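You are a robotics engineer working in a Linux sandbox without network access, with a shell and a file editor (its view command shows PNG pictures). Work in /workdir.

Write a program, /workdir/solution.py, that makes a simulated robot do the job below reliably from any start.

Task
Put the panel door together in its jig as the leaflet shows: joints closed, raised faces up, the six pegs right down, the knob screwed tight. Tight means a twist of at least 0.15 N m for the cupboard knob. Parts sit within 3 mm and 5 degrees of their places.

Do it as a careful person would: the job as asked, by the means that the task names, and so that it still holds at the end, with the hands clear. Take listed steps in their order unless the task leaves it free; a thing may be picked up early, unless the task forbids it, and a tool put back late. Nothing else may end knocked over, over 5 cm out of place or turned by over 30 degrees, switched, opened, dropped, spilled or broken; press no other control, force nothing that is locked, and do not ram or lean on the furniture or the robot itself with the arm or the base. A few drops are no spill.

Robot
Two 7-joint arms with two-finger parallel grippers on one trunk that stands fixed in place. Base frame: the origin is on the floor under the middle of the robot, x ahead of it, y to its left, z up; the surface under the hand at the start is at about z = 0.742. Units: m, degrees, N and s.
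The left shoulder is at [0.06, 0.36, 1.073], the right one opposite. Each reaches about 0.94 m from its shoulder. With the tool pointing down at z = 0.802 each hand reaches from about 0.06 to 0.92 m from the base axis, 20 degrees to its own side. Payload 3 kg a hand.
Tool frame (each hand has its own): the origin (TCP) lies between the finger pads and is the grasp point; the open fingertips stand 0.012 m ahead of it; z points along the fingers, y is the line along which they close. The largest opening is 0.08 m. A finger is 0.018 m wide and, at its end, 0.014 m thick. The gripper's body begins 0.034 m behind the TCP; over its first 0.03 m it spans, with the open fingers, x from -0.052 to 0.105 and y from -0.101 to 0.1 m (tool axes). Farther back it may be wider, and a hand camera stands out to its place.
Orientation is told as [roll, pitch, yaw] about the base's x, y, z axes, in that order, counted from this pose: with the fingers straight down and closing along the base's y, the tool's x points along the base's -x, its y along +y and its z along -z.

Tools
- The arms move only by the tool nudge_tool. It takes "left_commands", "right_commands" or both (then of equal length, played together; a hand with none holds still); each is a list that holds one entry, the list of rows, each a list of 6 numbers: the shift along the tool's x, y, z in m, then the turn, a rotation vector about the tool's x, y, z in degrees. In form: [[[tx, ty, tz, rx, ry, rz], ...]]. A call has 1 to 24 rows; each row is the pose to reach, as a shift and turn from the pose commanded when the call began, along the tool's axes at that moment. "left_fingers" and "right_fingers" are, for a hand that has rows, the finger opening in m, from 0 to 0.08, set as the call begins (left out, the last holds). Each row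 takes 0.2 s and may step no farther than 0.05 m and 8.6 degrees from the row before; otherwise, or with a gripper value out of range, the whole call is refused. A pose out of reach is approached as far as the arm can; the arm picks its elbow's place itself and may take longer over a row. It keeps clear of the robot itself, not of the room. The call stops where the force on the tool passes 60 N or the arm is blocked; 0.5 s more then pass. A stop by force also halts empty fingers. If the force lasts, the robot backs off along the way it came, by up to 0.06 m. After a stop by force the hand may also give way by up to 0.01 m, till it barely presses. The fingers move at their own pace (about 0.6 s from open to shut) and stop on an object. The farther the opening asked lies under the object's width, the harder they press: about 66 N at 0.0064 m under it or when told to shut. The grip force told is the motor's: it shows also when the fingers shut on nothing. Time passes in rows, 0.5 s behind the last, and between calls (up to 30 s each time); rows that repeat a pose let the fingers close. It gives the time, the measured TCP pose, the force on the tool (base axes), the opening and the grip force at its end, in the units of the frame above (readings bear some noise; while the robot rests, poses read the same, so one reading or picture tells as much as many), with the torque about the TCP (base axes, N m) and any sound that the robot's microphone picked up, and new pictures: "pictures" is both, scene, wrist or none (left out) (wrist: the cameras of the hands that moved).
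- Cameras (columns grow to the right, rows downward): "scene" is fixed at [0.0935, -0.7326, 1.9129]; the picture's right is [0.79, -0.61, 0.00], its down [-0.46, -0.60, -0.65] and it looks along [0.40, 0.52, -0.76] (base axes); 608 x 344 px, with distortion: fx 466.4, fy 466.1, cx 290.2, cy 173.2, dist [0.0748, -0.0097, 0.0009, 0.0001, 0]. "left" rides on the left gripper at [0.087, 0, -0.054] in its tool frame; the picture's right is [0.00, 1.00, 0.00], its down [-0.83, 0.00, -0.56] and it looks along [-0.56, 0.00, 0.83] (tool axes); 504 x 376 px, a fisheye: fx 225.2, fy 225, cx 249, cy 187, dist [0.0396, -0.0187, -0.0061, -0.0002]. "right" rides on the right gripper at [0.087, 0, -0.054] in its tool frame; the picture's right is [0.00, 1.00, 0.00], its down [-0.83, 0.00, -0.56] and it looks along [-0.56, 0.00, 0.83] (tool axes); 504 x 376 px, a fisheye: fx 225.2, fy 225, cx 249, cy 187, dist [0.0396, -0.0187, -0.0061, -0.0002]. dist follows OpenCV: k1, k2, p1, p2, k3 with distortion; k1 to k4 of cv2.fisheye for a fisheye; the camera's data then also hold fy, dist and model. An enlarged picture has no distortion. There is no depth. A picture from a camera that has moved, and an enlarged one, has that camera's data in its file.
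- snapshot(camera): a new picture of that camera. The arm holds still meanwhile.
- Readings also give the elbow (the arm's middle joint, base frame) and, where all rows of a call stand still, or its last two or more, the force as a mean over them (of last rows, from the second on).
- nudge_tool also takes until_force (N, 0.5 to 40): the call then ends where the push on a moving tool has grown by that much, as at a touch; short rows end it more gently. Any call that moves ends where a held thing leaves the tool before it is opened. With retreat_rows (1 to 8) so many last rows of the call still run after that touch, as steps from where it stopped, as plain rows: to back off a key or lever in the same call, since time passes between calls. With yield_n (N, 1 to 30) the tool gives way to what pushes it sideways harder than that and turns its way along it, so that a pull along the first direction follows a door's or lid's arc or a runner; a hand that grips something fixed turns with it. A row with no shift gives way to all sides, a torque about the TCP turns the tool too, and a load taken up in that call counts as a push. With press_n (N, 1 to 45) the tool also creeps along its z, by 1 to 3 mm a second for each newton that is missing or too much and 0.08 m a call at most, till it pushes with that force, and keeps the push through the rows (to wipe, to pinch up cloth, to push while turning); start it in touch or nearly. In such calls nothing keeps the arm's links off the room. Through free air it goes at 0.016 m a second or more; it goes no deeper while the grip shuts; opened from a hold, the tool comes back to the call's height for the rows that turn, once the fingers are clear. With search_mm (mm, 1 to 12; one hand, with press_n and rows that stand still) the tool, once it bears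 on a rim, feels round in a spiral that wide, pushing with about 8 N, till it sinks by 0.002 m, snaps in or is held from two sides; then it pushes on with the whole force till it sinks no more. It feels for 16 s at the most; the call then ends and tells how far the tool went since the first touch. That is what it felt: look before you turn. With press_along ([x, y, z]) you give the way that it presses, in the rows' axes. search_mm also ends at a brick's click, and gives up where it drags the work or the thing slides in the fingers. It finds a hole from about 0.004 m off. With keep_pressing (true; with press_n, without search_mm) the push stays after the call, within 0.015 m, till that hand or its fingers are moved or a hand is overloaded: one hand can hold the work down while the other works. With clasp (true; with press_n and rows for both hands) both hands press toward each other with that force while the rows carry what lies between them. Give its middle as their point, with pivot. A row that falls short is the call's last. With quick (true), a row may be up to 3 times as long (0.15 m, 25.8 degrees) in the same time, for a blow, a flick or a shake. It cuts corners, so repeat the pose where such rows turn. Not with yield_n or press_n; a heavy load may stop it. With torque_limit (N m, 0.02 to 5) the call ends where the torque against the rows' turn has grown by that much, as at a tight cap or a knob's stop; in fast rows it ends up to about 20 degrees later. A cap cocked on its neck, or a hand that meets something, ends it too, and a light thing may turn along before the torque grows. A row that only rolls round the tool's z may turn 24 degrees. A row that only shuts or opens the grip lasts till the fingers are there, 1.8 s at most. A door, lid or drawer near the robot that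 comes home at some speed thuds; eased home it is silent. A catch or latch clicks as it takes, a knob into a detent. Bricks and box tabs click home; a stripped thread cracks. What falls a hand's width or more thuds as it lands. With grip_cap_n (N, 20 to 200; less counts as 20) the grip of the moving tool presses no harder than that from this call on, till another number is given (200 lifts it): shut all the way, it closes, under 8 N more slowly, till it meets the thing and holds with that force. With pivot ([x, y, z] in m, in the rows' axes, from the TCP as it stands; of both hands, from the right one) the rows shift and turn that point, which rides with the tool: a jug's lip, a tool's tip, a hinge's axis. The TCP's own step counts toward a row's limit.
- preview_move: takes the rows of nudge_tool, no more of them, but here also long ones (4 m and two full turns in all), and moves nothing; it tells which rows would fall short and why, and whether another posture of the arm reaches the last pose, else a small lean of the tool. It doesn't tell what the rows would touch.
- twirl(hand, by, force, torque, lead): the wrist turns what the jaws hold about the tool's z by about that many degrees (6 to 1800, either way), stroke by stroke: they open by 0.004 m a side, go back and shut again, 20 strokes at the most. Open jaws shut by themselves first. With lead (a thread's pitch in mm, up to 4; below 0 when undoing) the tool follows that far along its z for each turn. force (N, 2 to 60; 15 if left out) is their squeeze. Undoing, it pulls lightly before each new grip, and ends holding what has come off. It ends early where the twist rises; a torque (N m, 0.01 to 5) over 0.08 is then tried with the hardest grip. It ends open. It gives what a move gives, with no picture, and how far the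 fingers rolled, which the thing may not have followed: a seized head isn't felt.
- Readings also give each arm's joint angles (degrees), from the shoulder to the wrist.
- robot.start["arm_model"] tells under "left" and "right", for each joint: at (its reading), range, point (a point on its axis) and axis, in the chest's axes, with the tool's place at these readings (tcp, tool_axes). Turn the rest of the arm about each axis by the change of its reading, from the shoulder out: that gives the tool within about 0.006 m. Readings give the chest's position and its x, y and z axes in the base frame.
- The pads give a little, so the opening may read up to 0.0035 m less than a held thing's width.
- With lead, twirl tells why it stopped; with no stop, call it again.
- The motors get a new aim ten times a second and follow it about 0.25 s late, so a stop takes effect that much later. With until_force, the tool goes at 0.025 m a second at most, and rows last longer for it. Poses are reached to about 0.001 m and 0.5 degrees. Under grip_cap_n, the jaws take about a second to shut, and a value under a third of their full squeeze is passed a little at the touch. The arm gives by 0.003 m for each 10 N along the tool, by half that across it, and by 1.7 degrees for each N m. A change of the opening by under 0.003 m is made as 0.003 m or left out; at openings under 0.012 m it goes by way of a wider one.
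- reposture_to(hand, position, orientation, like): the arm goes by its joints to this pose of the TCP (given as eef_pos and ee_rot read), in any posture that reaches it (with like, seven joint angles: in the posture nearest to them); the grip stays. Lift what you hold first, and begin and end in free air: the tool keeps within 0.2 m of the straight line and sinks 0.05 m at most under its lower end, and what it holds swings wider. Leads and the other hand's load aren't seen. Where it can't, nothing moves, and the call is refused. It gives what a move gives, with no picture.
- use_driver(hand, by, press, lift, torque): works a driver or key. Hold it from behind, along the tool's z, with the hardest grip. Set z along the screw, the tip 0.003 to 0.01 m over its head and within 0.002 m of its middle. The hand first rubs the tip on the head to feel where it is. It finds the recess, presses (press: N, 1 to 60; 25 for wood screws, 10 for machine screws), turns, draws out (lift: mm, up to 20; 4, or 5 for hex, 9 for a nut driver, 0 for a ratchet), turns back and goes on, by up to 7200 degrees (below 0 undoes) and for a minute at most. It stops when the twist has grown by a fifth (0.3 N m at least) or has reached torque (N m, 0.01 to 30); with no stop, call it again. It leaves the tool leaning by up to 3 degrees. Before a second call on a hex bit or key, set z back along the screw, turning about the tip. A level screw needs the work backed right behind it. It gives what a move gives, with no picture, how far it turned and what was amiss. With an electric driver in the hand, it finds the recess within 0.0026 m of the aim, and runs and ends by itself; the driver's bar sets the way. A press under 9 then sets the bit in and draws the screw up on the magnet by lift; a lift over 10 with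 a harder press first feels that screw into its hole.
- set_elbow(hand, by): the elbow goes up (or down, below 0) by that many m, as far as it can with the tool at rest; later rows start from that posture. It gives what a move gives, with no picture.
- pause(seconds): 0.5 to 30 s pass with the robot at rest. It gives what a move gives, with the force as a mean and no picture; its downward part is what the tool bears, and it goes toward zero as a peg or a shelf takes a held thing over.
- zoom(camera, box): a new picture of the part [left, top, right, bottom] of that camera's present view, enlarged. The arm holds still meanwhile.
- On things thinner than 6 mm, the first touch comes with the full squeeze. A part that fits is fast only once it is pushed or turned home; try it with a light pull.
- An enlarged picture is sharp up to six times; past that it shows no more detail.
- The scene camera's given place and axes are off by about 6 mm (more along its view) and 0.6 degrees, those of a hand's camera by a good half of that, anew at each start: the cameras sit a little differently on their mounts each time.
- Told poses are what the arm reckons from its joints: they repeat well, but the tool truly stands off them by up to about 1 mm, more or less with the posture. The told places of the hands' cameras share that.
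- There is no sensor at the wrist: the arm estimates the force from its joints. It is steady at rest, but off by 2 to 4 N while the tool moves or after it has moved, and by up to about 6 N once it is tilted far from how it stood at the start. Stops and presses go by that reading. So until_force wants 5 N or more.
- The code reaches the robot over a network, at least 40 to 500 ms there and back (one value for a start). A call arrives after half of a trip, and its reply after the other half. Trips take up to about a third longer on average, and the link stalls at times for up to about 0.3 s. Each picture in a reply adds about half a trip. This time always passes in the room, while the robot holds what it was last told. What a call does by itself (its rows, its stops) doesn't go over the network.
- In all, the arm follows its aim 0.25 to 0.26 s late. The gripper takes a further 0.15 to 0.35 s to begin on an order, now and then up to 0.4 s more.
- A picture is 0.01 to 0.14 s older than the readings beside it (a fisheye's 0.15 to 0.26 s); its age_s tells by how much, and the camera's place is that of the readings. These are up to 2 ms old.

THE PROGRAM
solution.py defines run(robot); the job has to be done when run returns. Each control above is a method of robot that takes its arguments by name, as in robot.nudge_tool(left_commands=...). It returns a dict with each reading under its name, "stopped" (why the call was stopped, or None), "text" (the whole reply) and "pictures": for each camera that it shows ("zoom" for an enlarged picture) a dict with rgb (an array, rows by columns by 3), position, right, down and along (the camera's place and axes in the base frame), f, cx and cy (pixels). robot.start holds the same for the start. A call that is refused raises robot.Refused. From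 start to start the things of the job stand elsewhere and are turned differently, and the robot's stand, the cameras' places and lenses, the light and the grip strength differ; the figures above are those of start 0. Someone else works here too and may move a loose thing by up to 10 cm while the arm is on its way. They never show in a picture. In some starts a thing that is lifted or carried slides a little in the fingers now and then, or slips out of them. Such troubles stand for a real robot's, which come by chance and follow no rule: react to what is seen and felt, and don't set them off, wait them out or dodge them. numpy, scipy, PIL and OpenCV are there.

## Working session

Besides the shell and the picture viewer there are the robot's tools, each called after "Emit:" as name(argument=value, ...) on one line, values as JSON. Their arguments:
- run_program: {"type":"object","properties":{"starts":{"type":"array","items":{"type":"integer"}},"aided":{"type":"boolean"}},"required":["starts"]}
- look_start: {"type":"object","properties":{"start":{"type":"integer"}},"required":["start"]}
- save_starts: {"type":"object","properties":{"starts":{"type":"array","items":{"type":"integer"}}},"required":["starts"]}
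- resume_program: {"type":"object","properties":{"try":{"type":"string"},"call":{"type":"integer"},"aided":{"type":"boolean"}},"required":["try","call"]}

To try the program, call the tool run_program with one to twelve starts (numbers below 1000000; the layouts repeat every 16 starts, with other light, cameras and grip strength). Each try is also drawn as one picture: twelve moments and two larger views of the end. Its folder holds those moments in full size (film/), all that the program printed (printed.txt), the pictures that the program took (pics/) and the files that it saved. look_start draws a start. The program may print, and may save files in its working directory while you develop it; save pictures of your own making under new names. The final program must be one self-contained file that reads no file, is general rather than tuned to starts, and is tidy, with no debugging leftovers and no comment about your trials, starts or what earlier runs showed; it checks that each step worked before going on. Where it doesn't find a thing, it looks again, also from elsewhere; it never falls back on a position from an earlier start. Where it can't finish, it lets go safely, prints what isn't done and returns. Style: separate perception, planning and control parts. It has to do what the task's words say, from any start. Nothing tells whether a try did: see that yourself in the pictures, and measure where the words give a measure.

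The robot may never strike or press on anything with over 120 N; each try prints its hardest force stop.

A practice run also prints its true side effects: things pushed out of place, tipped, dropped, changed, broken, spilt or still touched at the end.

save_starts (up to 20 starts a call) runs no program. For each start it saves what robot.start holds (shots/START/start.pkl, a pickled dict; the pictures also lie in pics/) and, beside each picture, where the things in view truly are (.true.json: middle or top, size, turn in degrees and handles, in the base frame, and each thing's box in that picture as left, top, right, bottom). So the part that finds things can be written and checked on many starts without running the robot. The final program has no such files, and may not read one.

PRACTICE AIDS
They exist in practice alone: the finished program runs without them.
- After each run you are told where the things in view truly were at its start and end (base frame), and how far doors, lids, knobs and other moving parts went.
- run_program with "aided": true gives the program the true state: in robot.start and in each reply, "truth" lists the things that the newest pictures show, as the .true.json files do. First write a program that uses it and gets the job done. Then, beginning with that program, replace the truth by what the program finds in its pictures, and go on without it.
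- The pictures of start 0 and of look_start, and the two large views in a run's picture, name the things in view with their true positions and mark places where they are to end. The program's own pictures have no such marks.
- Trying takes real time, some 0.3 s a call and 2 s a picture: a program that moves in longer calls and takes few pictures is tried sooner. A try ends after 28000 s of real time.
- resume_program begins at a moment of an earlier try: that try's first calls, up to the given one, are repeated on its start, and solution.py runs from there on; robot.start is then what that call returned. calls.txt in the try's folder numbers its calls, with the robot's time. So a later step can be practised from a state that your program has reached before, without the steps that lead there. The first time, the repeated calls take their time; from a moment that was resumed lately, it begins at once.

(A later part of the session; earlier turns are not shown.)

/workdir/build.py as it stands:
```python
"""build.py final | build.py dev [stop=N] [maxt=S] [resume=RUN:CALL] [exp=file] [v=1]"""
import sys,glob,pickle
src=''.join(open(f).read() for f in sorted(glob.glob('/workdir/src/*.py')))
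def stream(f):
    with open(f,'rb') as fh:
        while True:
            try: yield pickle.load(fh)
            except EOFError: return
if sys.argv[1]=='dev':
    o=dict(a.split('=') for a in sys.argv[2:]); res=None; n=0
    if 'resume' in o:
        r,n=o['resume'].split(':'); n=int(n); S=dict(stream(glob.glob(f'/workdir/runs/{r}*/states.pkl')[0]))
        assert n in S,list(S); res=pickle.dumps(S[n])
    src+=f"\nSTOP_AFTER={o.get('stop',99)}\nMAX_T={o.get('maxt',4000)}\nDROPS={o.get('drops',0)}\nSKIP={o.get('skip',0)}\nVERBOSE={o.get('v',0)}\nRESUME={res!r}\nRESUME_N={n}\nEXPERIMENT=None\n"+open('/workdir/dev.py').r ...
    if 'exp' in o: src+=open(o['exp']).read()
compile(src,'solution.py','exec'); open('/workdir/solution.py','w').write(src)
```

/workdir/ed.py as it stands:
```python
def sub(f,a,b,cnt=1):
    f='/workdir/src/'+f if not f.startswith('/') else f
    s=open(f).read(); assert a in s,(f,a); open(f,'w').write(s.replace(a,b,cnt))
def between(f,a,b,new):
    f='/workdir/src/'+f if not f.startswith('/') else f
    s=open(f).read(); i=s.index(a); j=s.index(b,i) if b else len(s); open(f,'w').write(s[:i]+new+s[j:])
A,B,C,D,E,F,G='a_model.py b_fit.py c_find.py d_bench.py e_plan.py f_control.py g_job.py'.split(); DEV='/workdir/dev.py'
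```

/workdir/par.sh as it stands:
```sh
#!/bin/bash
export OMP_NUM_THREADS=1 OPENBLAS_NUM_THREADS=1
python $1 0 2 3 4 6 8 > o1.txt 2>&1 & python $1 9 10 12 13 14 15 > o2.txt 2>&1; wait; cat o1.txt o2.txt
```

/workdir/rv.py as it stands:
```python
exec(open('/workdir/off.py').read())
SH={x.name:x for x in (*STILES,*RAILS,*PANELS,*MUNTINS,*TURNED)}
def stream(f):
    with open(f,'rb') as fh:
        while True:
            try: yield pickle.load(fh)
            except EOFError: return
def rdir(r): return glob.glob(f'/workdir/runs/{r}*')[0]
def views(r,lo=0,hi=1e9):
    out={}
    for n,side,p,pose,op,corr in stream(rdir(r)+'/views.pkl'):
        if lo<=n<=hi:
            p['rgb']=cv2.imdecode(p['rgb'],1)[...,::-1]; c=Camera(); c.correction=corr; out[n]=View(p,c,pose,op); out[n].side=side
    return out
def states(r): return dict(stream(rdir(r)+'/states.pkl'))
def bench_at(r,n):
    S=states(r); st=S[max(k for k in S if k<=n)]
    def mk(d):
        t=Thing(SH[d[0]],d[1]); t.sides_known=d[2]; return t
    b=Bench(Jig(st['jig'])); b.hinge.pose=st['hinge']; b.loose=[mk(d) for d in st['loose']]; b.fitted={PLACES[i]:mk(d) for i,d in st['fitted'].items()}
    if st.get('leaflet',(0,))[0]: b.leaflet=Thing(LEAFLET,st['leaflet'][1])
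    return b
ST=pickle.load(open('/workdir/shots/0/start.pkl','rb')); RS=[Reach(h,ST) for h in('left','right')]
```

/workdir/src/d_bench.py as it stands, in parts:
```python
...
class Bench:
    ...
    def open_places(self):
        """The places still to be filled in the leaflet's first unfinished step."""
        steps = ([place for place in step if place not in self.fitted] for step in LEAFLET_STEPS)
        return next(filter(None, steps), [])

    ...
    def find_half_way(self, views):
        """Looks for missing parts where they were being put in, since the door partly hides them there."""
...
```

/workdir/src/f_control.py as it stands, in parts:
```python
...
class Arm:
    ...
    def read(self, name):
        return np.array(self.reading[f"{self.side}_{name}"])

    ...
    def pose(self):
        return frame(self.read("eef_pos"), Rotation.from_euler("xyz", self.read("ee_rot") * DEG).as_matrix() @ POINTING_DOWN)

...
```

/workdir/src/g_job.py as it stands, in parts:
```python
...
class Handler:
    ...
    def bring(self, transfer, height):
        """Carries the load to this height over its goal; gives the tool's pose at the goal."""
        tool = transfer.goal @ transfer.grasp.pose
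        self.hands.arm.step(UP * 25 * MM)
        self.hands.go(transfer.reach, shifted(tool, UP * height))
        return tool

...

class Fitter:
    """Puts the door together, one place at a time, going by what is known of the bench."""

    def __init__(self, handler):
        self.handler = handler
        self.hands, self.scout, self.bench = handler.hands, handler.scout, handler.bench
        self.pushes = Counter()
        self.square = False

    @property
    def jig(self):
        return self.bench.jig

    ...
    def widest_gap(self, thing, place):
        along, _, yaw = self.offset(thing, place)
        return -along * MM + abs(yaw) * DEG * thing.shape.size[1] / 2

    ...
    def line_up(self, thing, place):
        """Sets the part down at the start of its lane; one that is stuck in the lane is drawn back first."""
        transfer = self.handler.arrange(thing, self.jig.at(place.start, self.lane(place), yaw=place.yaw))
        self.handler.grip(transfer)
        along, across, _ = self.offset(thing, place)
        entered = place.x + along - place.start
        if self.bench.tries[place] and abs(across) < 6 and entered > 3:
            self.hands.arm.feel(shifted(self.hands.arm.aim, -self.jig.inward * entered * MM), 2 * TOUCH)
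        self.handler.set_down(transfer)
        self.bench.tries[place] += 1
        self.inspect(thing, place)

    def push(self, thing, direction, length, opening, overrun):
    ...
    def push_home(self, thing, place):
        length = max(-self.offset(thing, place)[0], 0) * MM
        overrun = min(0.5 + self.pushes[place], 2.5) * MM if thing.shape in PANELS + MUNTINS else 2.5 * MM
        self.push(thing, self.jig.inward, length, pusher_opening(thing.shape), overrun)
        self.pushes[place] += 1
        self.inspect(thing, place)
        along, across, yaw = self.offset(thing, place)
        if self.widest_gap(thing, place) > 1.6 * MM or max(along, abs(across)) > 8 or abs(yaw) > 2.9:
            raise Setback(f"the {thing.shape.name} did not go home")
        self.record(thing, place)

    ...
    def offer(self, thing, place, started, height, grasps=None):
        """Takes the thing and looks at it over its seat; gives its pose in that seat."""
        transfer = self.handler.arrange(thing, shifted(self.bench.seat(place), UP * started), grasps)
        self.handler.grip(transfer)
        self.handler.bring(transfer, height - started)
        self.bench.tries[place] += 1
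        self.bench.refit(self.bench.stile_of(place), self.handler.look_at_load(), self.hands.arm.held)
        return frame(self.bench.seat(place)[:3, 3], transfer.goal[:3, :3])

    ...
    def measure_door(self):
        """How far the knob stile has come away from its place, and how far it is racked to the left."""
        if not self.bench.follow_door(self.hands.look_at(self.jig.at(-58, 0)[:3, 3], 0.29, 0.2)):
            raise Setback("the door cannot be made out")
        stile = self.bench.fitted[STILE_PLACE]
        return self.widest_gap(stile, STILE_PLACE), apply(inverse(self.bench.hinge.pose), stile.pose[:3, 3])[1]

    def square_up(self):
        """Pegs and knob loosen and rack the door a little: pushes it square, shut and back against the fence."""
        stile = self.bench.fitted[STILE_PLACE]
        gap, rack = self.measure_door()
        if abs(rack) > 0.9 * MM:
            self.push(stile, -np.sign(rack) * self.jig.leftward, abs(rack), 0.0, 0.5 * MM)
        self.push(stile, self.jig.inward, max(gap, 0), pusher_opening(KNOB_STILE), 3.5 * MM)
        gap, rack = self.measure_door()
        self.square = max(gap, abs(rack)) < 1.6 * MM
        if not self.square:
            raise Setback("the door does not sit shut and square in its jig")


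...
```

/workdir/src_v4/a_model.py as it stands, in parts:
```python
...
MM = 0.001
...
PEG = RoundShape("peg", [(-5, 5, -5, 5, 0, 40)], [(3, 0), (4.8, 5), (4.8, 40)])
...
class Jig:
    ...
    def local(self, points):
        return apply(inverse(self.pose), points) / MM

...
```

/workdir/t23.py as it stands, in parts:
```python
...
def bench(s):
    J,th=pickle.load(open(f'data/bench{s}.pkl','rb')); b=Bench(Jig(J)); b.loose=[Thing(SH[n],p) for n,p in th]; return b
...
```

```bash
cd /workdir && awk -F'[][ ]' '$2>=505 && $2<=720' runs/027_start103/log.txt | grep -v joints | cut -c1-170 | head -50; sort o1.txt o2.txt
```

```text
[505 896s]     nudge_tool left  {'press_n': 20} F [-3.8  1.9 19.9] 
[505 896s]    went [ 2.4 -1.2  0.1] [ 0.1  0.  -0. ]
[506 898s]     nudge_tool left  {'press_n': 42} F [-10.8   6.1  42. ] 
[506 898s]    went [ 0.3 -1.  -0.2] [ 0.1 -0.3  0. ]
[507 899s] DONE peg@[-132.6   19.6    0.9] yaw 0.2 tilt 0 s0.92
[507 899s] START_PEG peg@[ 10.8 344.9   2. ] yaw 0.7 tilt 0 s0.76 ->(-132,130)
[507 899s]    plan ('left', [0.0, 0.0, 37.0], 'lean', 0, 'open', 24, 'goal', [-132.9, 129.6, 8.0])
[510 903s]    refit peg@[ 10.3 345.4   2. ] yaw 0.8 tilt 0 s0.88 moved [-0.4  0.5  0. ] [0. 0. 0.]
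[512 907s]    feel False left [-0.2  0.6  0.2] F [-0.3 -0.6  0. ]
[514 910s] PRACTICE DROP peg 9 10 [-133.4  130.    36. ]
[518 916s] SETBACK the peg slipped out of the fingers
[519 918s] FIND AGAIN ['peg']
[531 928s]    found peg@[-287.   387.    -7.2] yaw 89.9 tilt 90 s0.50 
[605 1074s]    found peg@[-287.6 -180.1   -7.2] yaw 89.6 tilt 90 s0.57 
[605 1074s] START_PEG peg@[-287.6 -180.1   -7.2] yaw 89.6 tilt 90 s0.57 ->(-132,130)
[605 1074s] MOVE peg@[-287.6 -180.1   -7.2] yaw 89.6 tilt 90 s0.57
[605 1074s]    plan ('right', [-8.0, 6.0, 20.0], 'lean', 0, 'open', 54, 'goal', [-256.4, -108.0, 4.8])
[609 1114s]    refit peg@[-287.6 -180.1   -7.2] yaw 89.6 tilt 90 s0.25 moved [0. 0. 0.] [0. 0. 0.]
[609 1114s] FIND AGAIN ['peg']
[621 1125s]    found peg@[-287.9  222.9   -7.2] yaw 90.7 tilt 90 s0.52 
[695 1272s]    found peg@[-287.2 -127.8  -12. ] yaw 0.7 tilt 0 s0.58 
[695 1272s] SETBACK the peg was not where it had been
[696 1304s] FIND AGAIN []
[696 1304s] START_PEG peg@[-287.2 -127.8  -12. ] yaw 0.7 tilt 0 s0.58 ->(-132,130)
[696 1304s]    plan ('right', [0.0, 0.0, 37.0], 'lean', 0, 'open', 24, 'goal', [-132.9, 129.6, 8.0])
[699 1307s]    refit peg@[-287.2 -127.8  -12. ] yaw 0.7 tilt 0 s0.06 moved [0. 0. 0.] [0. 0. 0.]
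[699 1307s] FIND AGAIN ['peg']
[711 1319s]    found peg@[-289.   304.    -7.2] yaw -89.6 tilt 90 s0.54 
016_start44  l lock rai 0.89 e1.0 r short pa 0.86 e0.8 | jig 0.69 0.5 n8 -> 0.94 [ 0.  -0.   0.1] 0.00 0.1 0.1 39s
016_start47  l end rail 0.89 e0.6 r long pan 0.85 e0.5 | jig 0.87 -0.6 n9 -> 0.90 [-0. -0.  0.] 0.00 0.1 0.0 20s
017_start50  l end rail 0.88 e0.7 r long pan 0.83 e0.5 | jig 0.75 -1.1 n8 -> 0.91 [ 0.   0.  -0.2] 0.02 0.2 0.2 26s
017_start51  l end rail 0.86 e0.3 r short pa 0.89 e0.7 | jig 0.86 -0.2 n10 -> 0.90 [ 0.  0. -0.] -0.01 0.1 0.0 19s
017_start52  l lock rai 0.83 e0.6 r long pan 0.92 e1.1 | jig 0.74 0.1 n8 -> 0.91 [ 0.   0.  -0.1] -0.01 0.1 0.2 37s
017_start54  l lock rai 0.89 e1.1 r short pa 0.91 e0.2 | jig 0.78 0.4 n10 -> 0.92 [ 0.1 -0.  -0.2] -0.01 0.1 0.2 41s
017_start56  l lock rai 0.82 e0.5 r short pa 0.85 e1.9 | jig 0.63 0.5 n9 -> 0.92 [0.  0.  0.1] 0.02 0.2 0.2 37s
017_start57  l lock rai 0.87 e0.3 r long pan 0.82 e0.8 | jig 0.79 -0.6 n9 -> 0.91 [-0.   0.  -0.1] 0.01 0.1 0.1 31s
017_start58  l lock rai 0.85 e1.0 r short pa 0.89 e0.4 | jig 0.80 -0.1 n10 -> 0.93 [ 0. -0. -0.] -0.01 0.1 0.0 26s
017_start59  l end rail 0.84 e1.3 r short pa 0.90 e1.0 | jig 0.64 0.8 n7 -> 0.92 [ 0.2 -0.1  0.2] 0.02 0.2 0.3 37s
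017_start60  l end rail 0.87 e0.5 r long pan 0.73 e1.5 | jig 0.58 0.2 n7 -> 0.92 [-0.  -0.1 -0.1] -0.00 0.1 0.1 37s
017_start61  l lock rai 0.86 e1.4 r short pa 0.90 e1.0 | jig 0.76 0.4 n9 -> 0.95 [-0.  -0.   0.2] -0.00 0.3 0.2 28s
017_start62  l end rail 0.86 e0.5 r short mu 0.87 e0.4 | jig 0.70 0.6 n10 -> 0.93 [ 0.1 -0.   0.1] 0.01 0.1 0.1 37s
017_start63  l end rail 0.88 e0.6 r long pan 0.88 e0.9 | jig 0.89 -0.5 n9 -> 0.92 [ 0.  -0.  -0.2] -0.00 0.2 0.1 31s
020_start64  l end rail 0.85 e0.6 r long pan 0.85 e1.5 | jig 0.90 -0.6 n10 -> 0.91 [-0. -0. -0.] 0.00 0.1 0.0 22s
020_start66  l end rail 0.87 e0.2 r long pan 0.82 e0.7 | jig 0.93 0.1 n8 -> 0.94 [ 0. -0.  0.] 0.00 0.1 0.1 33s
020_start67  l end rail 0.87 e1.2 r short pa 0.91 e0.4 | jig 0.74 0.1 n10 -> 0.94 [ 0.1 -0.1 -0.1] 0.03 0.2 0.1 16s
020_start72  l lock rai 0.88 e0.5 r short pa 0.91 e1.0 | jig 0.82 -0.2 n9 -> 0.94 [-0.  -0.  -0.1] 0.00 0.1 0.1 20s
020_start76  l end rail 0.88 e0.7 r short pa 0.83 e1.5 | jig 0.62 -1.3 n7 -> 0.90 [ 0.1 -0.  -0.1] -0.01 0.1 0.1 36s
020_start78  l end rail 0.86 e0.6 r long pan 0.86 e0.4 | jig 0.88 -0.2 n10 -> 0.94 [ 0. -0.  0.] -0.00 0.1 0.1 18s
021_start81  l end rail 0.89 e1.1 r long pan 0.87 e0.7 | jig 0.62 -1.6 n9 -> 0.93 [ 0.1  0.  -0.2] -0.00 0.2 0.2 48s
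021_start84  l end rail 0.90 e0.4 r long pan 0.85 e0.9 | jig 0.87 -0.5 n9 -> 0.93 [-0.  -0.   0.1] 0.01 0.1 0.1 24s
021_start86  l lock rai 0.86 e1.5 r short pa 0.75 e0.7 | jig 0.59 -0.5 n10 -> 0.88 [0.1 0.  0.4] -0.04 0.4 0.3 41s
021_start89  l lock rai 0.88 e0.6 r long pan 0.85 e0.5 | jig 0.63 -0.1 n9 -> 0.87 [ 0.  0. -0.] 0.04 0.1 0.2 26s
021_start90  l lock rai 0.83 e1.2 r long pan 0.53 e1.5 r short pa 0.67 e1.4 | jig 0.60 -0.4 n8 -> 0.94 [-0.  -0.  -0.1] 0.00 0.1 0.1 42s
021_start91  l end rail 0.86 e1.0 r long pan 0.87 e1.0 | jig 0.80 -0.2 n10 -> 0.88 [ 0.2 -0.2  0.3] -0.01 0.3 0.4 35s
021_start93  l lock rai 0.85 e0.3 r short pa 0.90 e0.4 | jig 0.92 -0.1 n9 -> 0.93 [ 0.1 -0.1 -0.1] -0.01 0.2 0.1 41s
021_start95  l end rail 0.88 e0.4 r long pan 0.80 e1.0 | jig 0.75 -1.3 n8 -> 0.91 [ 0.  -0.1  0.1] 0.01 0.1 0.2 38s
027_start101  l end rail 0.87 e1.4 r long pan 0.90 e0.7 | jig 0.62 -1.2 n10 -> 0.94 [ 0. -0. -0.] 0.02 0.1 0.1 42s
027_start103  l end rail 0.86 e1.4 r short pa 0.90 e1.0 | jig 0.68 -1.9 n9 -> 0.95 [ 0. -0.  0.] 0.00 0.1 0.1 39s
027_start104  l lock rai 0.88 e0.5 r short pa 0.92 e0.7 | jig 0.91 0.2 n10 -> 0.92 [0.1 0.  0. ] 0.00 0.1 0.1 19s
027_start108  l lock rai 0.88 e0.4 r short pa 0.88 e0.4 | jig 0.74 -0.6 n8 -> 0.77 [-0.  -0.   0.1] -0.00 0.1 0.2 24s
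027_start110  l end rail 0.88 e0.4 r long pan 0.81 e0.4 | jig 0.91 -0.4 n10 -> 0.92 [ 0. -0.  0.] 0.00 0.1 0.1 20s
027_start96  l end rail 0.86 e0.9 r long pan 0.73 e0.6 | jig 0.74 -0.8 n10 -> 0.91 [ 0.  -0.  -0.1] -0.00 0.1 0.1 26s
027_start98  l end rail 0.84 e1.1 r long pan 0.85 e0.8 | jig 0.58 -1.9 n7 -> 0.88 [ 0.1  0.  -0.3] 0.01 0.3 0.2 38s
027_start99  l end rail 0.87 e0.9 r short pa 0.63 e1.9 | jig 0.66 0.9 n8 -> 0.88 [ 0.2 -0.1 -0.3] 0.00 0.3 0.3 35s
```

```bash
cd /workdir && python - <<'E'
exec(open('ed.py').read())
sub(G,'''        self.handler.bring(transfer, height - started)
        self.bench.tries[place] += 1
''','''        self.bench.tries[place] += 1
        self.handler.bring(transfer, height - started)
''')
sub(G,'''        if self.widest_gap(thing, place) > 1.6 * MM or''','''        if self.widest_gap(thing, place) > gap_allowed(self.pushes[place]) or''')
sub(G,'''        gap, rack = self.measure_door()
        self.square = max(gap, abs(rack)) < 1.6 * MM
''','''        self.squarings += 1
        gap, rack = self.measure_door()
        self.square = max(gap, abs(rack)) < gap_allowed(self.squarings)
''')
sub(G,'''        self.square = False

''','''        self.squarings = 0
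        self.square = False

''')
sub(G,'''class Fitter:''','''def gap_allowed(pushes):
    """A gap that shows after several pushes is ever more likely to be an error of measurement."""
    return min(1.3 + 0.3 * pushes, 2.5) * MM


class Fitter:''')
E
cat > t45.py <<'E'
exec(open('/workdir/rv.py').read())
V=views('027_start103',519,531); b=bench_at('027_start103',507)
b.loose=[t for t in b.loose if t.shape is not PEG]
p=b.open_places()[0]; b.tries[p]=1
b.find_half_way(list(V.values()))
for t in b.loose: print(t.shape.name,b.jig.local(t.pose[:3,3]),t.tilt,t.score)
E
python t45.py; sleep 60; sort o1.txt o2.txt | head -11
```

```text
knob [-263.22 -219.66    0.  ] 0.0 0.0
peg [-131.81  128.93   -0.57] 0.9388193201581797 0.908068052073466
015_start4  l end rail 0.89 e0.3 r long pan 0.84 e0.6 | jig 0.81 -0.8 n9 -> 0.93 [ 0.  0. -0.] -0.01 0.0 0.1 26s
016_start0  l end rail 0.86 e0.9 r short pa 0.89 e0.8 | jig 0.67 -1.1 n10 -> 0.93 [ 0.  -0.  -0.2] 0.01 0.1 0.1 25s
016_start37  l end rail 0.89 e0.6 r long pan 0.78 e0.3 | jig 0.94 -0.5 n10 -> 0.95 [ 0. -0.  0.] 0.00 0.1 0.1 19s
016_start39  l lock rai 0.88 e0.9 r short pa 0.87 e0.6 | jig 0.77 -0.0 n10 -> 0.88 [ 0.  -0.  -0.1] 0.00 0.1 0.1 19s
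016_start43  l end rail 0.87 e0.5 r short pa 0.75 e0.7 | jig 0.91 0.3 n10 -> 0.95 [0.  0.  0.1] -0.00 0.1 0.1 44s
016_start44  l lock rai 0.89 e1.0 r short pa 0.86 e0.8 | jig 0.69 0.5 n8 -> 0.94 [ 0.  -0.   0.1] 0.00 0.1 0.1 39s
016_start45  l lock rai 0.77 e0.7 r short mu 0.92 e0.6 | jig 0.84 -0.2 n9 -> 0.93 [0.  0.  0.2] -0.01 0.3 0.2 31s
016_start47  l end rail 0.89 e0.6 r long pan 0.85 e0.5 | jig 0.87 -0.6 n9 -> 0.90 [-0. -0.  0.] 0.00 0.1 0.0 20s
017_start50  l end rail 0.88 e0.7 r long pan 0.83 e0.5 | jig 0.75 -1.1 n8 -> 0.91 [ 0.   0.  -0.2] 0.02 0.2 0.2 26s
017_start51  l end rail 0.86 e0.3 r short pa 0.89 e0.7 | jig 0.86 -0.2 n10 -> 0.90 [ 0.  0. -0.] -0.01 0.1 0.0 19s
017_start52  l lock rai 0.83 e0.6 r long pan 0.92 e1.1 | jig 0.74 0.1 n8 -> 0.91 [ 0.   0.  -0.1] -0.01 0.1 0.2 37s
```

```bash
cd /workdir && while [ ! -f /tmp/bash_jobs.1000/69679625ea67/rc ]; do sleep 5; done; sort o1.txt o2.txt | head -7; ./par.sh sim.py | cut -c1-200 | tail -30
```

```text
015_start3  l end rail 0.82 e1.5 r short pa 0.92 e0.7 | jig 0.64 0.4 n10 -> 0.93 [0.  0.  0.1] 0.00 0.1 0.1 41s
015_start4  l end rail 0.89 e0.3 r long pan 0.84 e0.6 | jig 0.81 -0.8 n9 -> 0.93 [ 0.  0. -0.] -0.01 0.0 0.1 26s
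015_start6  l lock rai 0.87 e0.8 r short pa 0.90 e0.7 | jig 0.83 -0.5 n10 -> 0.93 [ 0.  -0.   0.1] 0.00 0.1 0.1 19s
016_start0  l end rail 0.86 e0.9 r short pa 0.89 e0.8 | jig 0.67 -1.1 n10 -> 0.93 [ 0.  -0.  -0.2] 0.01 0.1 0.1 25s
016_start33  l end rail 0.86 e1.3 r short pa 0.87 e0.8 | jig 0.53 -1.8 n8 -> 0.78 [0.  0.1 0. ] -0.00 0.1 0.1 38s
016_start37  l end rail 0.89 e0.6 r long pan 0.78 e0.3 | jig 0.94 -0.5 n10 -> 0.95 [ 0. -0.  0.] 0.00 0.1 0.1 19s
016_start38  l lock rai 0.89 e0.5 r short pa 0.90 e0.9 | jig 0.81 0.1 n9 -> 0.91 [ 0.  0. -0.] 0.00 0.1 0.1 31s
0 OK 17 494s cpu18 lockrai:l endrail:l PARK longmun:l PARK shortpa:l endrail:l shortpa:l longpan:r longmun:r shortmu:r shortpa:r longpan:r knobsti:r peg:l10 peg:lx5 knob:r
2 OK 17 510s cpu16 PARK shortmu:l endrail:l lockrai:l PARK shortpa:l PARK knob:l endrail:l longpan:r shortpa:l10 longmun:l shortmu:l longpan:r20 shortpa:l knobsti:l peg:l10 peg:lx5 knob:l
3 OK 17 545s cpu15 endrail:l lockrai:l PARK shortmu:r PARK knob:r endrail:l10 longpan:r shortpa:r10 longmun:r shortmu:r10 shortpa:r10 longpan:r-20 knobsti:r peg:l-40 peg:l20x2 peg:lx3 knob:r
4 OK 17 493s cpu17 PARK peg:l endrail:l lockrai:l PARK shortmu:l endrail:l longpan:r shortpa:r shortmu:l longmun:r shortpa:r longpan:r knobsti:l peg:lx6 knob:l
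6 OK 17 504s cpu16 endrail:l lockrai:l PARK shortmu:l endrail:l shortpa:r longpan:r shortmu:l longmun:r shortpa:r longpan:r knobsti:l-40 peg:lx5 peg:l40* knob:l
8 OK 17 510s cpu18 PARK knobsti:l endrail:l PARK shortmu:l lockrai:l endrail:l shortpa:r longpan:r shortmu:l longmun:r shortpa:r longpan:r knobsti:r peg:l10 peg:lx5 knob:r
9 OK 17 487s cpu17 endrail:l PARK knobsti:l lockrai:l endrail:l shortpa:r longpan:r shortmu:r longmun:r shortpa:r longpan:r knobsti:r-40 peg:l20 peg:lx5 knob:r
10 OK 17 499s cpu16 endrail:l lockrai:l PARK shortmu:r endrail:l longpan:r shortpa:r shortmu:r longmun:r shortpa:r longpan:r knobsti:r peg:l20 peg:lx5 knob:r
12 OK 17 552s cpu20 PARK shortmu:l lockrai:l PARK peg:l endrail:l PARK shortpa:r PARK longmun:r endrail:l longpan:r shortpa:r longmun:r shortmu:l shortpa:r longpan:r knobsti:r peg:l20 peg:lx5 knob:r
13 OK 17 513s cpu17 endrail:l PARK endrail:lx2 PARK shortmu:l lockrai:l shortpa:r longpan:r shortmu:l longmun:r shortpa:r longpan:r knobsti:r peg:l20 peg:lx5 knob:r
14 missing ['long muntin']
14 OK 17 459s cpu17 endrail:l lockrai:l PARK shortpa:l endrail:l longpan:r shortpa:l shortmu:r longmun:r shortpa:r longpan:r knobsti:l peg:lx6 knob:l
15 OK 17 543s cpu33 PARK endrail:lx2 lockrai:l PARK shortpa:r endrail:l shortpa:r longpan:r longmun:r shortmu:r shortpa:r longpan:r-40 knobsti:r peg:l20 peg:lx4 PARK peg:l peg:l-70 knob:r
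```

```bash
cd /workdir && python build.py dev drops=0.08
```

```text
(no output)
```

Emit:
run_program(starts=[98,99,113,114,115,127,119,121])

```text
start 98: the program ran to its end; ended at 1201 s after 575 calls; force stops 0; side effects: none; picture: runs/030_start98/film.png
truly, at the start (base frame, m): knob stile middle [0.523, 0.207, 0.77], turned -83.0 degrees; end rail middle [0.527, 0.659, 0.763], turned 58.0 degrees; lock rail middle [0.539, 0.504, 0.765], turned -90.0 degrees; end rail middle [0.635, 0.396, 0.765], turned 105.0 degrees; short raised panel middle [0.795, 0.01, 0.764], turned -83.0 degrees; short raised panel middle [0.69, 0.109, 0.764], turned 116.0 degrees; short muntin middle [0.647, 0.271, 0.765], turned -113.0 degrees; long raised panel middle [0.861, -0.08, 0.764], turned 21.0 degrees; long raised panel middle [0.721, -0.134, 0.764], turned -83.0 degrees; long muntin middle [0.694, -0.037, 0.765], turned -166.0 degrees; drawbore peg middle [0.705, 0.576, 0.777], turned -83.0 degrees; drawbore peg middle [0.71, 0.534, 0.777], turned -83.0 degrees; drawbore peg middle [0.74, 0.46, 0.775], turned -107.0 degrees; drawbore peg middle [0.737, 0.668, 0.775], turned 130.0 degrees; drawbore peg middle [0.752, 0.539, 0.777], turned -83.0 degrees; drawbore peg middle [0.757, 0.498, 0.777], turned -83.0 degrees
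truly, at the end (base frame, m): knob stile middle [0.644, 0.221, 0.77], turned -83.0 degrees; end rail middle [0.735, 0.101, 0.765], turned 97.0 degrees; lock rail middle [0.717, 0.25, 0.765], turned -83.0 degrees; end rail middle [0.704, 0.36, 0.765], turned -83.0 degrees; short raised panel middle [0.746, 0.311, 0.764], turned -83.0 degrees; short raised panel middle [0.676, 0.303, 0.764], turned 97.0 degrees; short muntin middle [0.711, 0.307, 0.765], turned -84.0 degrees; long raised panel middle [0.69, 0.17, 0.764], turned 96.0 degrees; long raised panel middle [0.761, 0.177, 0.764], turned -83.0 degrees; long muntin middle [0.726, 0.174, 0.765], turned -83.0 degrees; drawbore peg middle [0.643, 0.242, 0.775], turned -72.0 degrees; drawbore peg middle [0.661, 0.093, 0.775], turned -72.0 degrees; drawbore peg middle [0.808, 0.11, 0.775], turned -95.0 degrees; drawbore peg middle [0.63, 0.351, 0.775], turned 130.0 degrees; drawbore peg middle [0.777, 0.368, 0.775], turned -77.0 degrees; drawbore peg middle [0.79, 0.258, 0.775], turned -76.0 degrees
The door is together.
fitted 17 calls 575 sim 1201 real 1259

start 99: the program ran to its end; ended at 1164 s after 694 calls; force stops 0; side effects: none; picture: runs/030_start99/film.png
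truly, at the start (base frame, m): knob stile middle [0.564, 0.082, 0.766], turned -91.0 degrees; end rail middle [0.663, 0.407, 0.761], turned 67.0 degrees; lock rail middle [0.618, 0.292, 0.761], turned -85.0 degrees; end rail middle [0.736, 0.11, 0.761], turned 150.0 degrees; short raised panel middle [0.806, -0.151, 0.76], turned -91.0 degrees; short raised panel middle [0.665, -0.161, 0.76], turned 148.0 degrees; short muntin middle [0.75, -0.045, 0.761], turned 177.0 degrees; long raised panel middle [0.859, -0.351, 0.76], turned 130.0 degrees; long raised panel middle [0.714, -0.283, 0.76], turned -91.0 degrees; long muntin middle [0.572, -0.212, 0.761], turned -79.0 degrees; drawbore peg middle [0.769, 0.427, 0.771], turned 11.0 degrees; drawbore peg middle [0.794, 0.38, 0.773], turned -91.0 degrees; drawbore peg middle [0.793, 0.338, 0.773], turned -91.0 degrees; drawbore peg middle [0.816, 0.468, 0.771], turned -35.0 degrees; drawbore peg middle [0.871, 0.364, 0.771], turned 102.0 degrees; drawbore peg middle [0.835, 0.338, 0.773], turned -91.0 degrees
truly, at the end (base frame, m): knob stile middle [0.686, 0.08, 0.766], turned -91.0 degrees; end rail middle [0.759, -0.052, 0.761], turned 89.0 degrees; lock rail middle [0.762, 0.098, 0.761], turned -91.0 degrees; end rail middle [0.764, 0.208, 0.761], turned -91.0 degrees; short raised panel middle [0.727, 0.156, 0.76], turned -91.0 degrees; short raised panel middle [0.799, 0.155, 0.76], turned 89.0 degrees; short muntin middle [0.762, 0.155, 0.761], turned -91.0 degrees; long raised panel middle [0.725, 0.022, 0.76], turned 89.0 degrees; long raised panel middle [0.796, 0.02, 0.76], turned -91.0 degrees; long muntin middle [0.761, 0.021, 0.761], turned -91.0 degrees; drawbore peg middle [0.688, 0.1, 0.771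], turned 10.0 degrees; drawbore peg middle [0.685, -0.05, 0.771], turned -102.0 degrees; drawbore peg middle [0.836, 0.097, 0.771], turned -93.0 degrees; drawbore peg middle [0.69, 0.21, 0.771], turned -35.0 degrees; drawbore peg middle [0.838, 0.206, 0.771], turned 100.0 degrees; drawbore peg middle [0.832, -0.053, 0.771], turned -148.0 degrees
The door is together.
fitted 17 calls 694 sim 1164 real 1266

start 113: the program ran to its end; ended at 1289 s after 616 calls; force stops 0; side effects: none; picture: runs/030_start113/film.png
truly, at the start (base frame, m): knob stile middle [0.535, 0.133, 0.76], turned -91.0 degrees; end rail middle [0.596, 0.512, 0.755], turned 36.0 degrees; lock rail middle [0.685, 0.191, 0.755], turned -23.0 degrees; end rail middle [0.63, 0.36, 0.755], turned 89.0 degrees; short raised panel middle [0.778, -0.099, 0.754], turned -91.0 degrees; short raised panel middle [0.688, -0.097, 0.754], turned -91.0 degrees; short muntin middle [0.567, -0.224, 0.755], turned 146.0 degrees; long raised panel middle [0.835, -0.241, 0.754], turned 139.0 degrees; long raised panel middle [0.686, -0.231, 0.754], turned -91.0 degrees; long muntin middle [0.668, 0.024, 0.755], turned 17.0 degrees; drawbore peg middle [0.764, 0.474, 0.767], turned -91.0 degrees; drawbore peg middle [0.764, 0.432, 0.767], turned -91.0 degrees; drawbore peg middle [0.715, 0.406, 0.765], turned -20.0 degrees; drawbore peg middle [0.806, 0.474, 0.767], turned -91.0 degrees; drawbore peg middle [0.806, 0.432, 0.767], turned -91.0 degrees; drawbore peg middle [0.805, 0.39, 0.767], turned -91.0 degrees
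truly, at the end (base frame, m): knob stile middle [0.657, 0.131, 0.76], turned -91.0 degrees; end rail middle [0.73, -0.001, 0.755], turned 89.0 degrees; lock rail middle [0.733, 0.149, 0.755], turned -91.0 degrees; end rail middle [0.735, 0.259, 0.755], turned -91.0 degrees; short raised panel middle [0.698, 0.207, 0.754], turned -91.0 degrees; short raised panel middle [0.77, 0.206, 0.754], turned -91.0 degrees; short muntin middle [0.733, 0.206, 0.755], turned 89.0 degrees; long raised panel middle [0.695, 0.073, 0.754], turned 89.0 degrees; long raised panel middle [0.767, 0.071, 0.754], turned -91.0 degrees; long muntin middle [0.731, 0.072, 0.755], turned 89.0 degrees; drawbore peg middle [0.656, 0.0, 0.765], turned -80.0 degrees; drawbore peg middle [0.808, 0.258, 0.765], turned -93.0 degrees; drawbore peg middle [0.806, 0.148, 0.765], turned -20.0 degrees; drawbore peg middle [0.658, 0.15, 0.765], turned -80.0 degrees; drawbore peg middle [0.66, 0.26, 0.765], turned -125.0 degrees; drawbore peg middle [0.804, -0.002, 0.765], turned -57.0 degrees
The door is together.
fitted 17 calls 616 sim 1289 real 1336

start 114: the program ran to its end; ended at 1089 s after 659 calls; force stops 0; side effects: none; picture: runs/030_start114/film.png
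truly, at the start (base frame, m): knob stile middle [0.523, 0.207, 0.77], turned -83.0 degrees; end rail middle [0.527, 0.658, 0.763], turned 58.0 degrees; lock rail middle [0.539, 0.504, 0.765], turned -90.0 degrees; end rail middle [0.635, 0.395, 0.765], turned 105.0 degrees; short raised panel middle [0.795, 0.009, 0.764], turned -83.0 degrees; short raised panel middle [0.69, 0.109, 0.764], turned 116.0 degrees; short muntin middle [0.647, 0.271, 0.765], turned -113.0 degrees; long raised panel middle [0.861, -0.081, 0.764], turned 21.0 degrees; long raised panel middle [0.721, -0.134, 0.764], turned -83.0 degrees; long muntin middle [0.694, -0.037, 0.765], turned -166.0 degrees; drawbore peg middle [0.706, 0.576, 0.777], turned -83.0 degrees; drawbore peg middle [0.71, 0.534, 0.777], turned -83.0 degrees; drawbore peg middle [0.74, 0.46, 0.775], turned -107.0 degrees; drawbore peg middle [0.737, 0.668, 0.775], turned 130.0 degrees; drawbore peg middle [0.752, 0.539, 0.777], turned -83.0 degrees; drawbore peg middle [0.757, 0.497, 0.777], turned -83.0 degrees
truly, at the end (base frame, m): knob stile middle [0.649, 0.221, 0.77], turned -83.0 degrees; end rail middle [0.74, 0.101, 0.765], turned 97.0 degrees; lock rail middle [0.721, 0.25, 0.765], turned -83.0 degrees; end rail middle [0.708, 0.359, 0.765], turned -83.0 degrees; short raised panel middle [0.749, 0.311, 0.764], turned -83.0 degrees; short raised panel middle [0.678, 0.302, 0.764], turned 97.0 degrees; short muntin middle [0.714, 0.307, 0.765], turned -83.0 degrees; long raised panel middle [0.695, 0.169, 0.764], turned 97.0 degrees; long raised panel middle [0.765, 0.178, 0.764], turned -83.0 degrees; long muntin middle [0.73, 0.173, 0.765], turned -83.0 degrees; drawbore peg middle [0.648, 0.24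, 0.775], turned -72.0 degrees; drawbore peg middle [0.666, 0.092, 0.775], turned -72.0 degrees; drawbore peg middle [0.813, 0.11, 0.775], turned -94.0 degrees; drawbore peg middle [0.634, 0.35, 0.775], turned 130.0 degrees; drawbore peg middle [0.781, 0.369, 0.775], turned -72.0 degrees; drawbore peg middle [0.794, 0.259, 0.775], turned -72.0 degrees
The door is together.
fitted 17 calls 659 sim 1089 real 1249

start 115: the program ran to its end; ended at 1281 s after 753 calls; force stops 0; side effects: none; picture: runs/030_start115/film.png
truly, at the start (base frame, m): knob stile middle [0.564, 0.082, 0.766], turned -91.0 degrees; end rail middle [0.663, 0.407, 0.761], turned 67.0 degrees; lock rail middle [0.618, 0.292, 0.761], turned -85.0 degrees; end rail middle [0.736, 0.11, 0.761], turned 150.0 degrees; short raised panel middle [0.806, -0.151, 0.76], turned -91.0 degrees; short raised panel middle [0.665, -0.161, 0.76], turned 148.0 degrees; short muntin middle [0.75, -0.045, 0.761], turned 177.0 degrees; long raised panel middle [0.859, -0.351, 0.76], turned 130.0 degrees; long raised panel middle [0.714, -0.283, 0.76], turned -91.0 degrees; long muntin middle [0.572, -0.212, 0.761], turned -79.0 degrees; drawbore peg middle [0.769, 0.427, 0.771], turned 11.0 degrees; drawbore peg middle [0.794, 0.38, 0.773], turned -91.0 degrees; drawbore peg middle [0.793, 0.338, 0.773], turned -91.0 degrees; drawbore peg middle [0.816, 0.468, 0.771], turned -35.0 degrees; drawbore peg middle [0.871, 0.364, 0.771], turned 102.0 degrees; drawbore peg middle [0.835, 0.338, 0.773], turned -91.0 degrees
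truly, at the end (base frame, m): knob stile middle [0.686, 0.08, 0.766], turned -91.0 degrees; end rail middle [0.759, -0.052, 0.761], turned 89.0 degrees; lock rail middle [0.762, 0.098, 0.761], turned -91.0 degrees; end rail middle [0.764, 0.208, 0.761], turned -91.0 degrees; short raised panel middle [0.798, 0.154, 0.76], turned -91.0 degrees; short raised panel middle [0.727, 0.155, 0.76], turned -91.0 degrees; short muntin middle [0.763, 0.155, 0.761], turned -91.0 degrees; long raised panel middle [0.724, 0.021, 0.76], turned 89.0 degrees; long raised panel middle [0.796, 0.02, 0.76], turned -91.0 degrees; long muntin middle [0.76, 0.021, 0.761], turned -91.0 degrees; drawbore peg middle [0.838, 0.207, 0.771], turned 10.0 degrees; drawbore peg middle [0.69, 0.21, 0.771], turned -170.0 degrees; drawbore peg middle [0.688, 0.1, 0.771], turned -58.0 degrees; drawbore peg middle [0.685, -0.05, 0.771], turned -35.0 degrees; drawbore peg middle [0.835, 0.097, 0.771], turned 42.0 degrees; drawbore peg middle [0.832, -0.053, 0.771], turned -148.0 degrees
The door is together.
fitted 17 calls 753 sim 1280 real 1417

start 127: the program ran to its end; ended at 749 s after 428 calls; force stops 0; side effects: none; picture: runs/030_start127/film.png
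truly, at the start (base frame, m): knob stile middle [0.498, 0.094, 0.765], turned -86.0 degrees; end rail middle [0.559, 0.179, 0.76], turned -4.0 degrees; lock rail middle [0.479, 0.513, 0.76], turned 162.0 degrees; end rail middle [0.633, 0.349, 0.76], turned -8.0 degrees; short raised panel middle [0.761, -0.115, 0.759], turned -86.0 degrees; short raised panel middle [0.666, -0.092, 0.759], turned -33.0 degrees; short muntin middle [0.518, -0.185, 0.76], turned -177.0 degrees; long raised panel middle [0.841, -0.267, 0.759], turned 127.0 degrees; long raised panel middle [0.681, -0.256, 0.759], turned -86.0 degrees; long muntin middle [0.606, -0.296, 0.76], turned -87.0 degrees; drawbore peg middle [0.696, 0.454, 0.772], turned -86.0 degrees; drawbore peg middle [0.699, 0.413, 0.772], turned -86.0 degrees; drawbore peg middle [0.712, 0.334, 0.77], turned 127.0 degrees; drawbore peg middle [0.746, 0.538, 0.77], turned -135.0 degrees; drawbore peg middle [0.835, 0.422, 0.743], turned 90.0 degrees; drawbore peg middle [0.744, 0.374, 0.772], turned -86.0 degrees
truly, at the end (base frame, m): knob stile middle [0.498, 0.094, 0.765], turned -86.0 degrees; end rail middle [0.685, 0.238, 0.76], turned -86.0 degrees; lock rail middle [0.693, 0.128, 0.76], turned 94.0 degrees; end rail middle [0.704, -0.022, 0.76], turned 95.0 degrees; short raised panel middle [0.656, 0.046, 0.759], turned -86.0 degrees; short raised panel middle [0.726, 0.188, 0.759], turned 94.0 degrees; short muntin middle [0.689, 0.185, 0.76], turned -86.0 degrees; long raised panel middle [0.841, -0.267, 0.758], turned 127.0 degrees; long raised panel middle [0.734, 0.053, 0.759], turned -86.0 degrees; long muntin middle [0.699, 0.051, 0.76], turned -86.0 degrees; drawbore peg middle [0.696, 0.454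, 0.772], turned -86.0 degrees; drawbore peg middle [0.699, 0.413, 0.772], turned -86.0 degrees; drawbore peg middle [0.712, 0.334, 0.77], turned 127.0 degrees; drawbore peg middle [0.746, 0.538, 0.77], turned -135.0 degrees; drawbore peg middle [0.835, 0.422, 0.743], turned 90.0 degrees; drawbore peg middle [0.744, 0.374, 0.772], turned -86.0 degrees
Stopped because the short panel cannot be got at. Parts not fitted: 1 x short panel, 1 x long panel, 1 x knob stile, 6 x peg, 1 x knob
fitted 7 calls 428 sim 749 real 756

start 119: the program ran to its end; ended at 1255 s after 682 calls; force stops 1, the hardest at 60 N; side effects: none; picture: runs/030_start119/film.png
truly, at the start (base frame, m): knob stile middle [0.513, -0.029, 0.76], turned -76.0 degrees; end rail middle [0.748, 0.428, 0.755], turned 60.0 degrees; lock rail middle [0.56, 0.307, 0.755], turned -91.0 degrees; end rail middle [0.559, 0.235, 0.755], turned 89.0 degrees; short raised panel middle [0.708, -0.223, 0.754], turned -91.0 degrees; short raised panel middle [0.618, -0.222, 0.754], turned -91.0 degrees; short muntin middle [0.648, 0.031, 0.755], turned -100.0 degrees; long raised panel middle [0.761, -0.364, 0.754], turned -78.0 degrees; long raised panel middle [0.629, -0.4, 0.754], turned 91.0 degrees; long muntin middle [0.479, -0.407, 0.755], turned -33.0 degrees; drawbore peg middle [0.692, 0.35, 0.767], turned -91.0 degrees; drawbore peg middle [0.692, 0.308, 0.767], turned -91.0 degrees; drawbore peg middle [0.646, 0.168, 0.765], turned 123.0 degrees; drawbore peg middle [0.734, 0.349, 0.767], turned -91.0 degrees; drawbore peg middle [0.734, 0.307, 0.767], turned -91.0 degrees; drawbore peg middle [0.756, 0.225, 0.765], turned -12.0 degrees
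truly, at the end (base frame, m): knob stile middle [0.585, 0.006, 0.76], turned -91.0 degrees; end rail middle [0.659, -0.125, 0.755], turned 89.0 degrees; lock rail middle [0.661, 0.025, 0.755], turned -91.0 degrees; end rail middle [0.663, 0.135, 0.755], turned -91.0 degrees; short raised panel middle [0.627, 0.082, 0.754], turned -91.0 degrees; short raised panel middle [0.698, 0.081, 0.754], turned -91.0 degrees; short muntin middle [0.662, 0.081, 0.755], turned -91.0 degrees; long raised panel middle [0.624, -0.052, 0.754], turned -91.0 degrees; long raised panel middle [0.696, -0.053, 0.754], turned 89.0 degrees; long muntin middle [0.66, -0.053, 0.755], turned -91.0 degrees; drawbore peg middle [0.587, 0.026, 0.765], turned -80.0 degrees; drawbore peg middle [0.585, -0.124, 0.765], turned -79.0 degrees; drawbore peg middle [0.735, 0.024, 0.765], turned 123.0 degrees; drawbore peg middle [0.589, 0.136, 0.765], turned -95.0 degrees; drawbore peg middle [0.736, 0.134, 0.765], turned -101.0 degrees; drawbore peg middle [0.733, -0.126, 0.765], turned -36.0 degrees
The door is together.
fitted 17 calls 682 sim 1255 real 1347

start 121: the program ran to its end; ended at 494 s after 330 calls; force stops 0; side effects: none; picture: runs/030_start121/film.png
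truly, at the start (base frame, m): knob stile middle [0.535, -0.022, 0.768], turned 136.0 degrees; end rail middle [0.539, 0.391, 0.763], turned 80.0 degrees; lock rail middle [0.531, 0.278, 0.763], turned -91.0 degrees; end rail middle [0.572, 0.171, 0.763], turned 110.0 degrees; short raised panel middle [0.68, -0.252, 0.762], turned -91.0 degrees; short raised panel middle [0.59, -0.251, 0.762], turned -91.0 degrees; short muntin middle [0.469, -0.321, 0.763], turned -7.0 degrees; long raised panel middle [0.738, -0.427, 0.762], turned 48.0 degrees; long raised panel middle [0.588, -0.385, 0.762], turned -91.0 degrees; long muntin middle [0.447, -0.464, 0.762], turned -132.0 degrees; drawbore peg middle [0.657, 0.363, 0.773], turned 81.0 degrees; drawbore peg middle [0.663, 0.28, 0.775], turned -91.0 degrees; drawbore peg middle [0.663, 0.238, 0.775], turned -91.0 degrees; drawbore peg middle [0.725, 0.38, 0.773], turned 37.0 degrees; drawbore peg middle [0.705, 0.279, 0.775], turned -91.0 degrees; drawbore peg middle [0.705, 0.237, 0.775], turned -91.0 degrees
truly, at the end (base frame, m): knob stile middle [0.435, 0.002, 0.768], turned 89.0 degrees; end rail middle [0.587, -0.044, 0.763], turned 83.0 degrees; lock rail middle [0.633, -0.003, 0.763], turned -91.0 degrees; end rail middle [0.634, 0.106, 0.763], turned -90.0 degrees; short raised panel middle [0.68, -0.252, 0.762], turned -91.0 degrees; short raised panel middle [0.59, -0.251, 0.762], turned -91.0 degrees; short muntin middle [0.469, -0.321, 0.763], turned -7.0 degrees; long raised panel middle [0.738, -0.427, 0.762], turned 48.0 degrees; long raised panel middle [0.588, -0.385, 0.762], turned -91.0 degrees; long muntin middle [0.447, -0.465, 0.762], turned -132.0 degrees; cupboard knob middle [0.461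, -0.228, 0.768], turned -162.0 degrees; plywood panel middle [0.587, -0.903, 0.813], turned -89.0 degrees
Stopped because the end rail cannot be got at. Parts not fitted: 1 x end rail, 2 x short panel, 2 x long panel, 1 x short muntin, 1 x long muntin, 1 x knob stile, 6 x peg, 1 x knob
fitted 2 calls 330 sim 494 real 580
```

```bash
cd /workdir && for s in 98 99 113 114 115 127 119 121; do echo "== $s"; grep -E "PRACTICE|SETBACK|DOOR|passed its|\] jig" runs/030_start$s/log.txt | cut -c1-150; done
```

```text
== 98
[86 138s] jig 0.68 [778.5 238.2 754.1] 6.67
[86 138s] jig 0.88 [777.1 237.6 754.9] 6.6
[267 514s] PRACTICE DROP long muntin 14 16 [-162.   -57.2   42.4]
[271 522s] SETBACK the long muntin slipped out of the fingers
[563 1178s] DOOR gap, rack [ 2.5 -0.1]
[573 1194s] DOOR gap, rack [ 0.4 -0.1]
== 99
[84 98s] jig 0.65 [818.6  76.5 752.2] -1.44
[84 98s] jig 0.94 [819.5  76.8 751.2] -1.17
[143 211s] PRACTICE DROP short muntin 2 13 [ -82.7 -154.9   42.6]
[147 218s] SETBACK the short muntin slipped out of the fingers
[224 322s] PRACTICE DROP long panel 0 12 [ -99.4 -361.6   42.1]
[228 327s] SETBACK the long panel slipped out of the fingers
[300 450s] PRACTICE DROP long muntin 2 11 [-230.1 -259.5   42.5]
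[304 457s] SETBACK the long muntin slipped out of the fingers
[404 617s] PRACTICE DROP long panel 2 15 [  27.9 -392.6   42.6]
[408 624s] SETBACK the long panel slipped out of the fingers
[538 796s] PRACTICE DROP peg 4 8 [ 28.4 193.5  35.9]
[542 802s] SETBACK the peg slipped out of the fingers
[681 1146s] DOOR gap, rack [2.6 0.2]
[692 1158s] DOOR gap, rack [0.3 0.2]
== 113
[84 124s] jig 0.84 [789.6 128.6 743.8] -0.98
[84 124s] jig 0.94 [789.2 129.  744.7] -0.95
[120 218s] SETBACK the fingers met something beside the end rail
[433 786s] PRACTICE DROP peg 4 8 [ 13.5 199.4  35.3]
[437 793s] SETBACK the peg slipped out of the fingers
[605 1269s] DOOR gap, rack [ 2.4 -0.4]
[614 1282s] DOOR gap, rack [-0.2 -0.2]
== 114
[84 103s] jig 0.74 [777.1 236.4 753.6] 6.7
[84 103s] jig 0.9 [776.2 236.7 754.7] 6.67
[133 205s] PRACTICE DROP lock rail 1 12 [-204.8  293.2   42.2]
[137 210s] SETBACK the lock rail slipped out of the fingers
[269 393s] SETBACK the long panel was not where it had been
[291 413s] SETBACK the long panel was not where it had been
[433 650s] PRACTICE DROP knob stile 1 4 [-195.8   -0.7   26.9]
[437 655s] SETBACK the knob stile slipped out of the fingers
[641 1061s] DOOR gap, rack [5.6 1.2]
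[657 1084s] DOOR gap, rack [-2.9 -0.8]
== 115
[86 102s] jig 0.75 [818.7  77.5 751. ] -0.87
[86 102s] jig 0.92 [818.7  77.1 751.5] -1.09
[126 177s] SETBACK the end rail was not where it had been
[140 206s] PRACTICE DROP end rail 2 3 [-90.  130.   27.6]
[144 210s] SETBACK the end rail slipped out of the fingers
[208 293s] PRACTICE DROP knob 5 11 [ -94.9 -248.    42.6]
[212 299s] SETBACK the knob slipped out of the fingers
[289 420s] PRACTICE DROP short panel 7 13 [-119.5  -24.5   42.6]
[293 426s] SETBACK the short panel slipped out of the fingers
[513 768s] PRACTICE DROP peg 6 10 [ 2.1 88.7 36.4]
[517 774s] SETBACK the peg slipped out of the fingers
[557 820s] PRACTICE DROP peg 3 8 [-12.7 233.7  37.1]
[561 825s] SETBACK the peg slipped out of the fingers
[742 1264s] DOOR gap, rack [3.5 0.5]
[751 1274s] DOOR gap, rack [-0.5  0.4]
== 127
[88 131s] jig 0.76 [751.9 111.3 751.5] 4.1
[88 131s] jig 0.9 [752.2 111.8 750.6] 4.15
[109 199s] SETBACK the fingers met something beside the end rail
[327 618s] PRACTICE DROP short panel 6 13 [-100.8  -57.6   42.3]
[331 626s] SETBACK the short panel slipped out of the fingers
[348 648s] SETBACK the short panel cannot be got at
[361 662s] SETBACK the short panel cannot be got at
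[374 678s] SETBACK the short panel cannot be got at
[387 693s] SETBACK the short panel cannot be got at
[400 708s] SETBACK the short panel cannot be got at
[413 724s] SETBACK the short panel cannot be got at
[426 739s] SETBACK the short panel cannot be got at
== 119
[84 112s] jig 0.59 [717.2   4.1 745.2] -0.65
[84 112s] jig 0.93 [718.1   4.3 745.2] -0.7
[91 151s] PRACTICE DROP peg 5 6 [-30.8 261.   29.3]
[95 156s] SETBACK the peg slipped out of the fingers
[203 325s] SETBACK the end rail was not where it had been
[346 573s] PRACTICE DROP long muntin 0 14 [-234.1 -415.3   42. ]
[350 579s] SETBACK the long muntin slipped out of the fingers
[455 752s]     nudge_tool right  {'until_force': 7} F [ 0.3 -0.7  0.9] stops so far: 1, the hardest at 60 N | stopped in row 1 (right hand): the force
[462 760s] SETBACK the knob stile did not go home
[540 881s] SETBACK the peg slipped out of the fingers
[665 1225s] DOOR gap, rack [ 3.2 -1.2]
[680 1249s] DOOR gap, rack [-0.5  0. ]
== 121
[82 96s] jig 0.66 [690.6 -24.5 753. ] -0.72
[82 96s] jig 0.93 [690.5 -24.1 753.4] -0.68
[159 248s] PRACTICE DROP end rail 12 18 [-104.5  -13.7   42.1]
[163 255s] SETBACK the end rail slipped out of the fingers
[180 276s] SETBACK the end rail cannot be got at
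[203 309s] SETBACK the end rail cannot be got at
[224 340s] SETBACK the end rail cannot be got at
[249 376s] SETBACK the end rail cannot be got at
[276 413s] SETBACK the end rail cannot be got at
[301 449s] SETBACK the end rail cannot be got at
[328 487s] SETBACK the end rail cannot be got at
```

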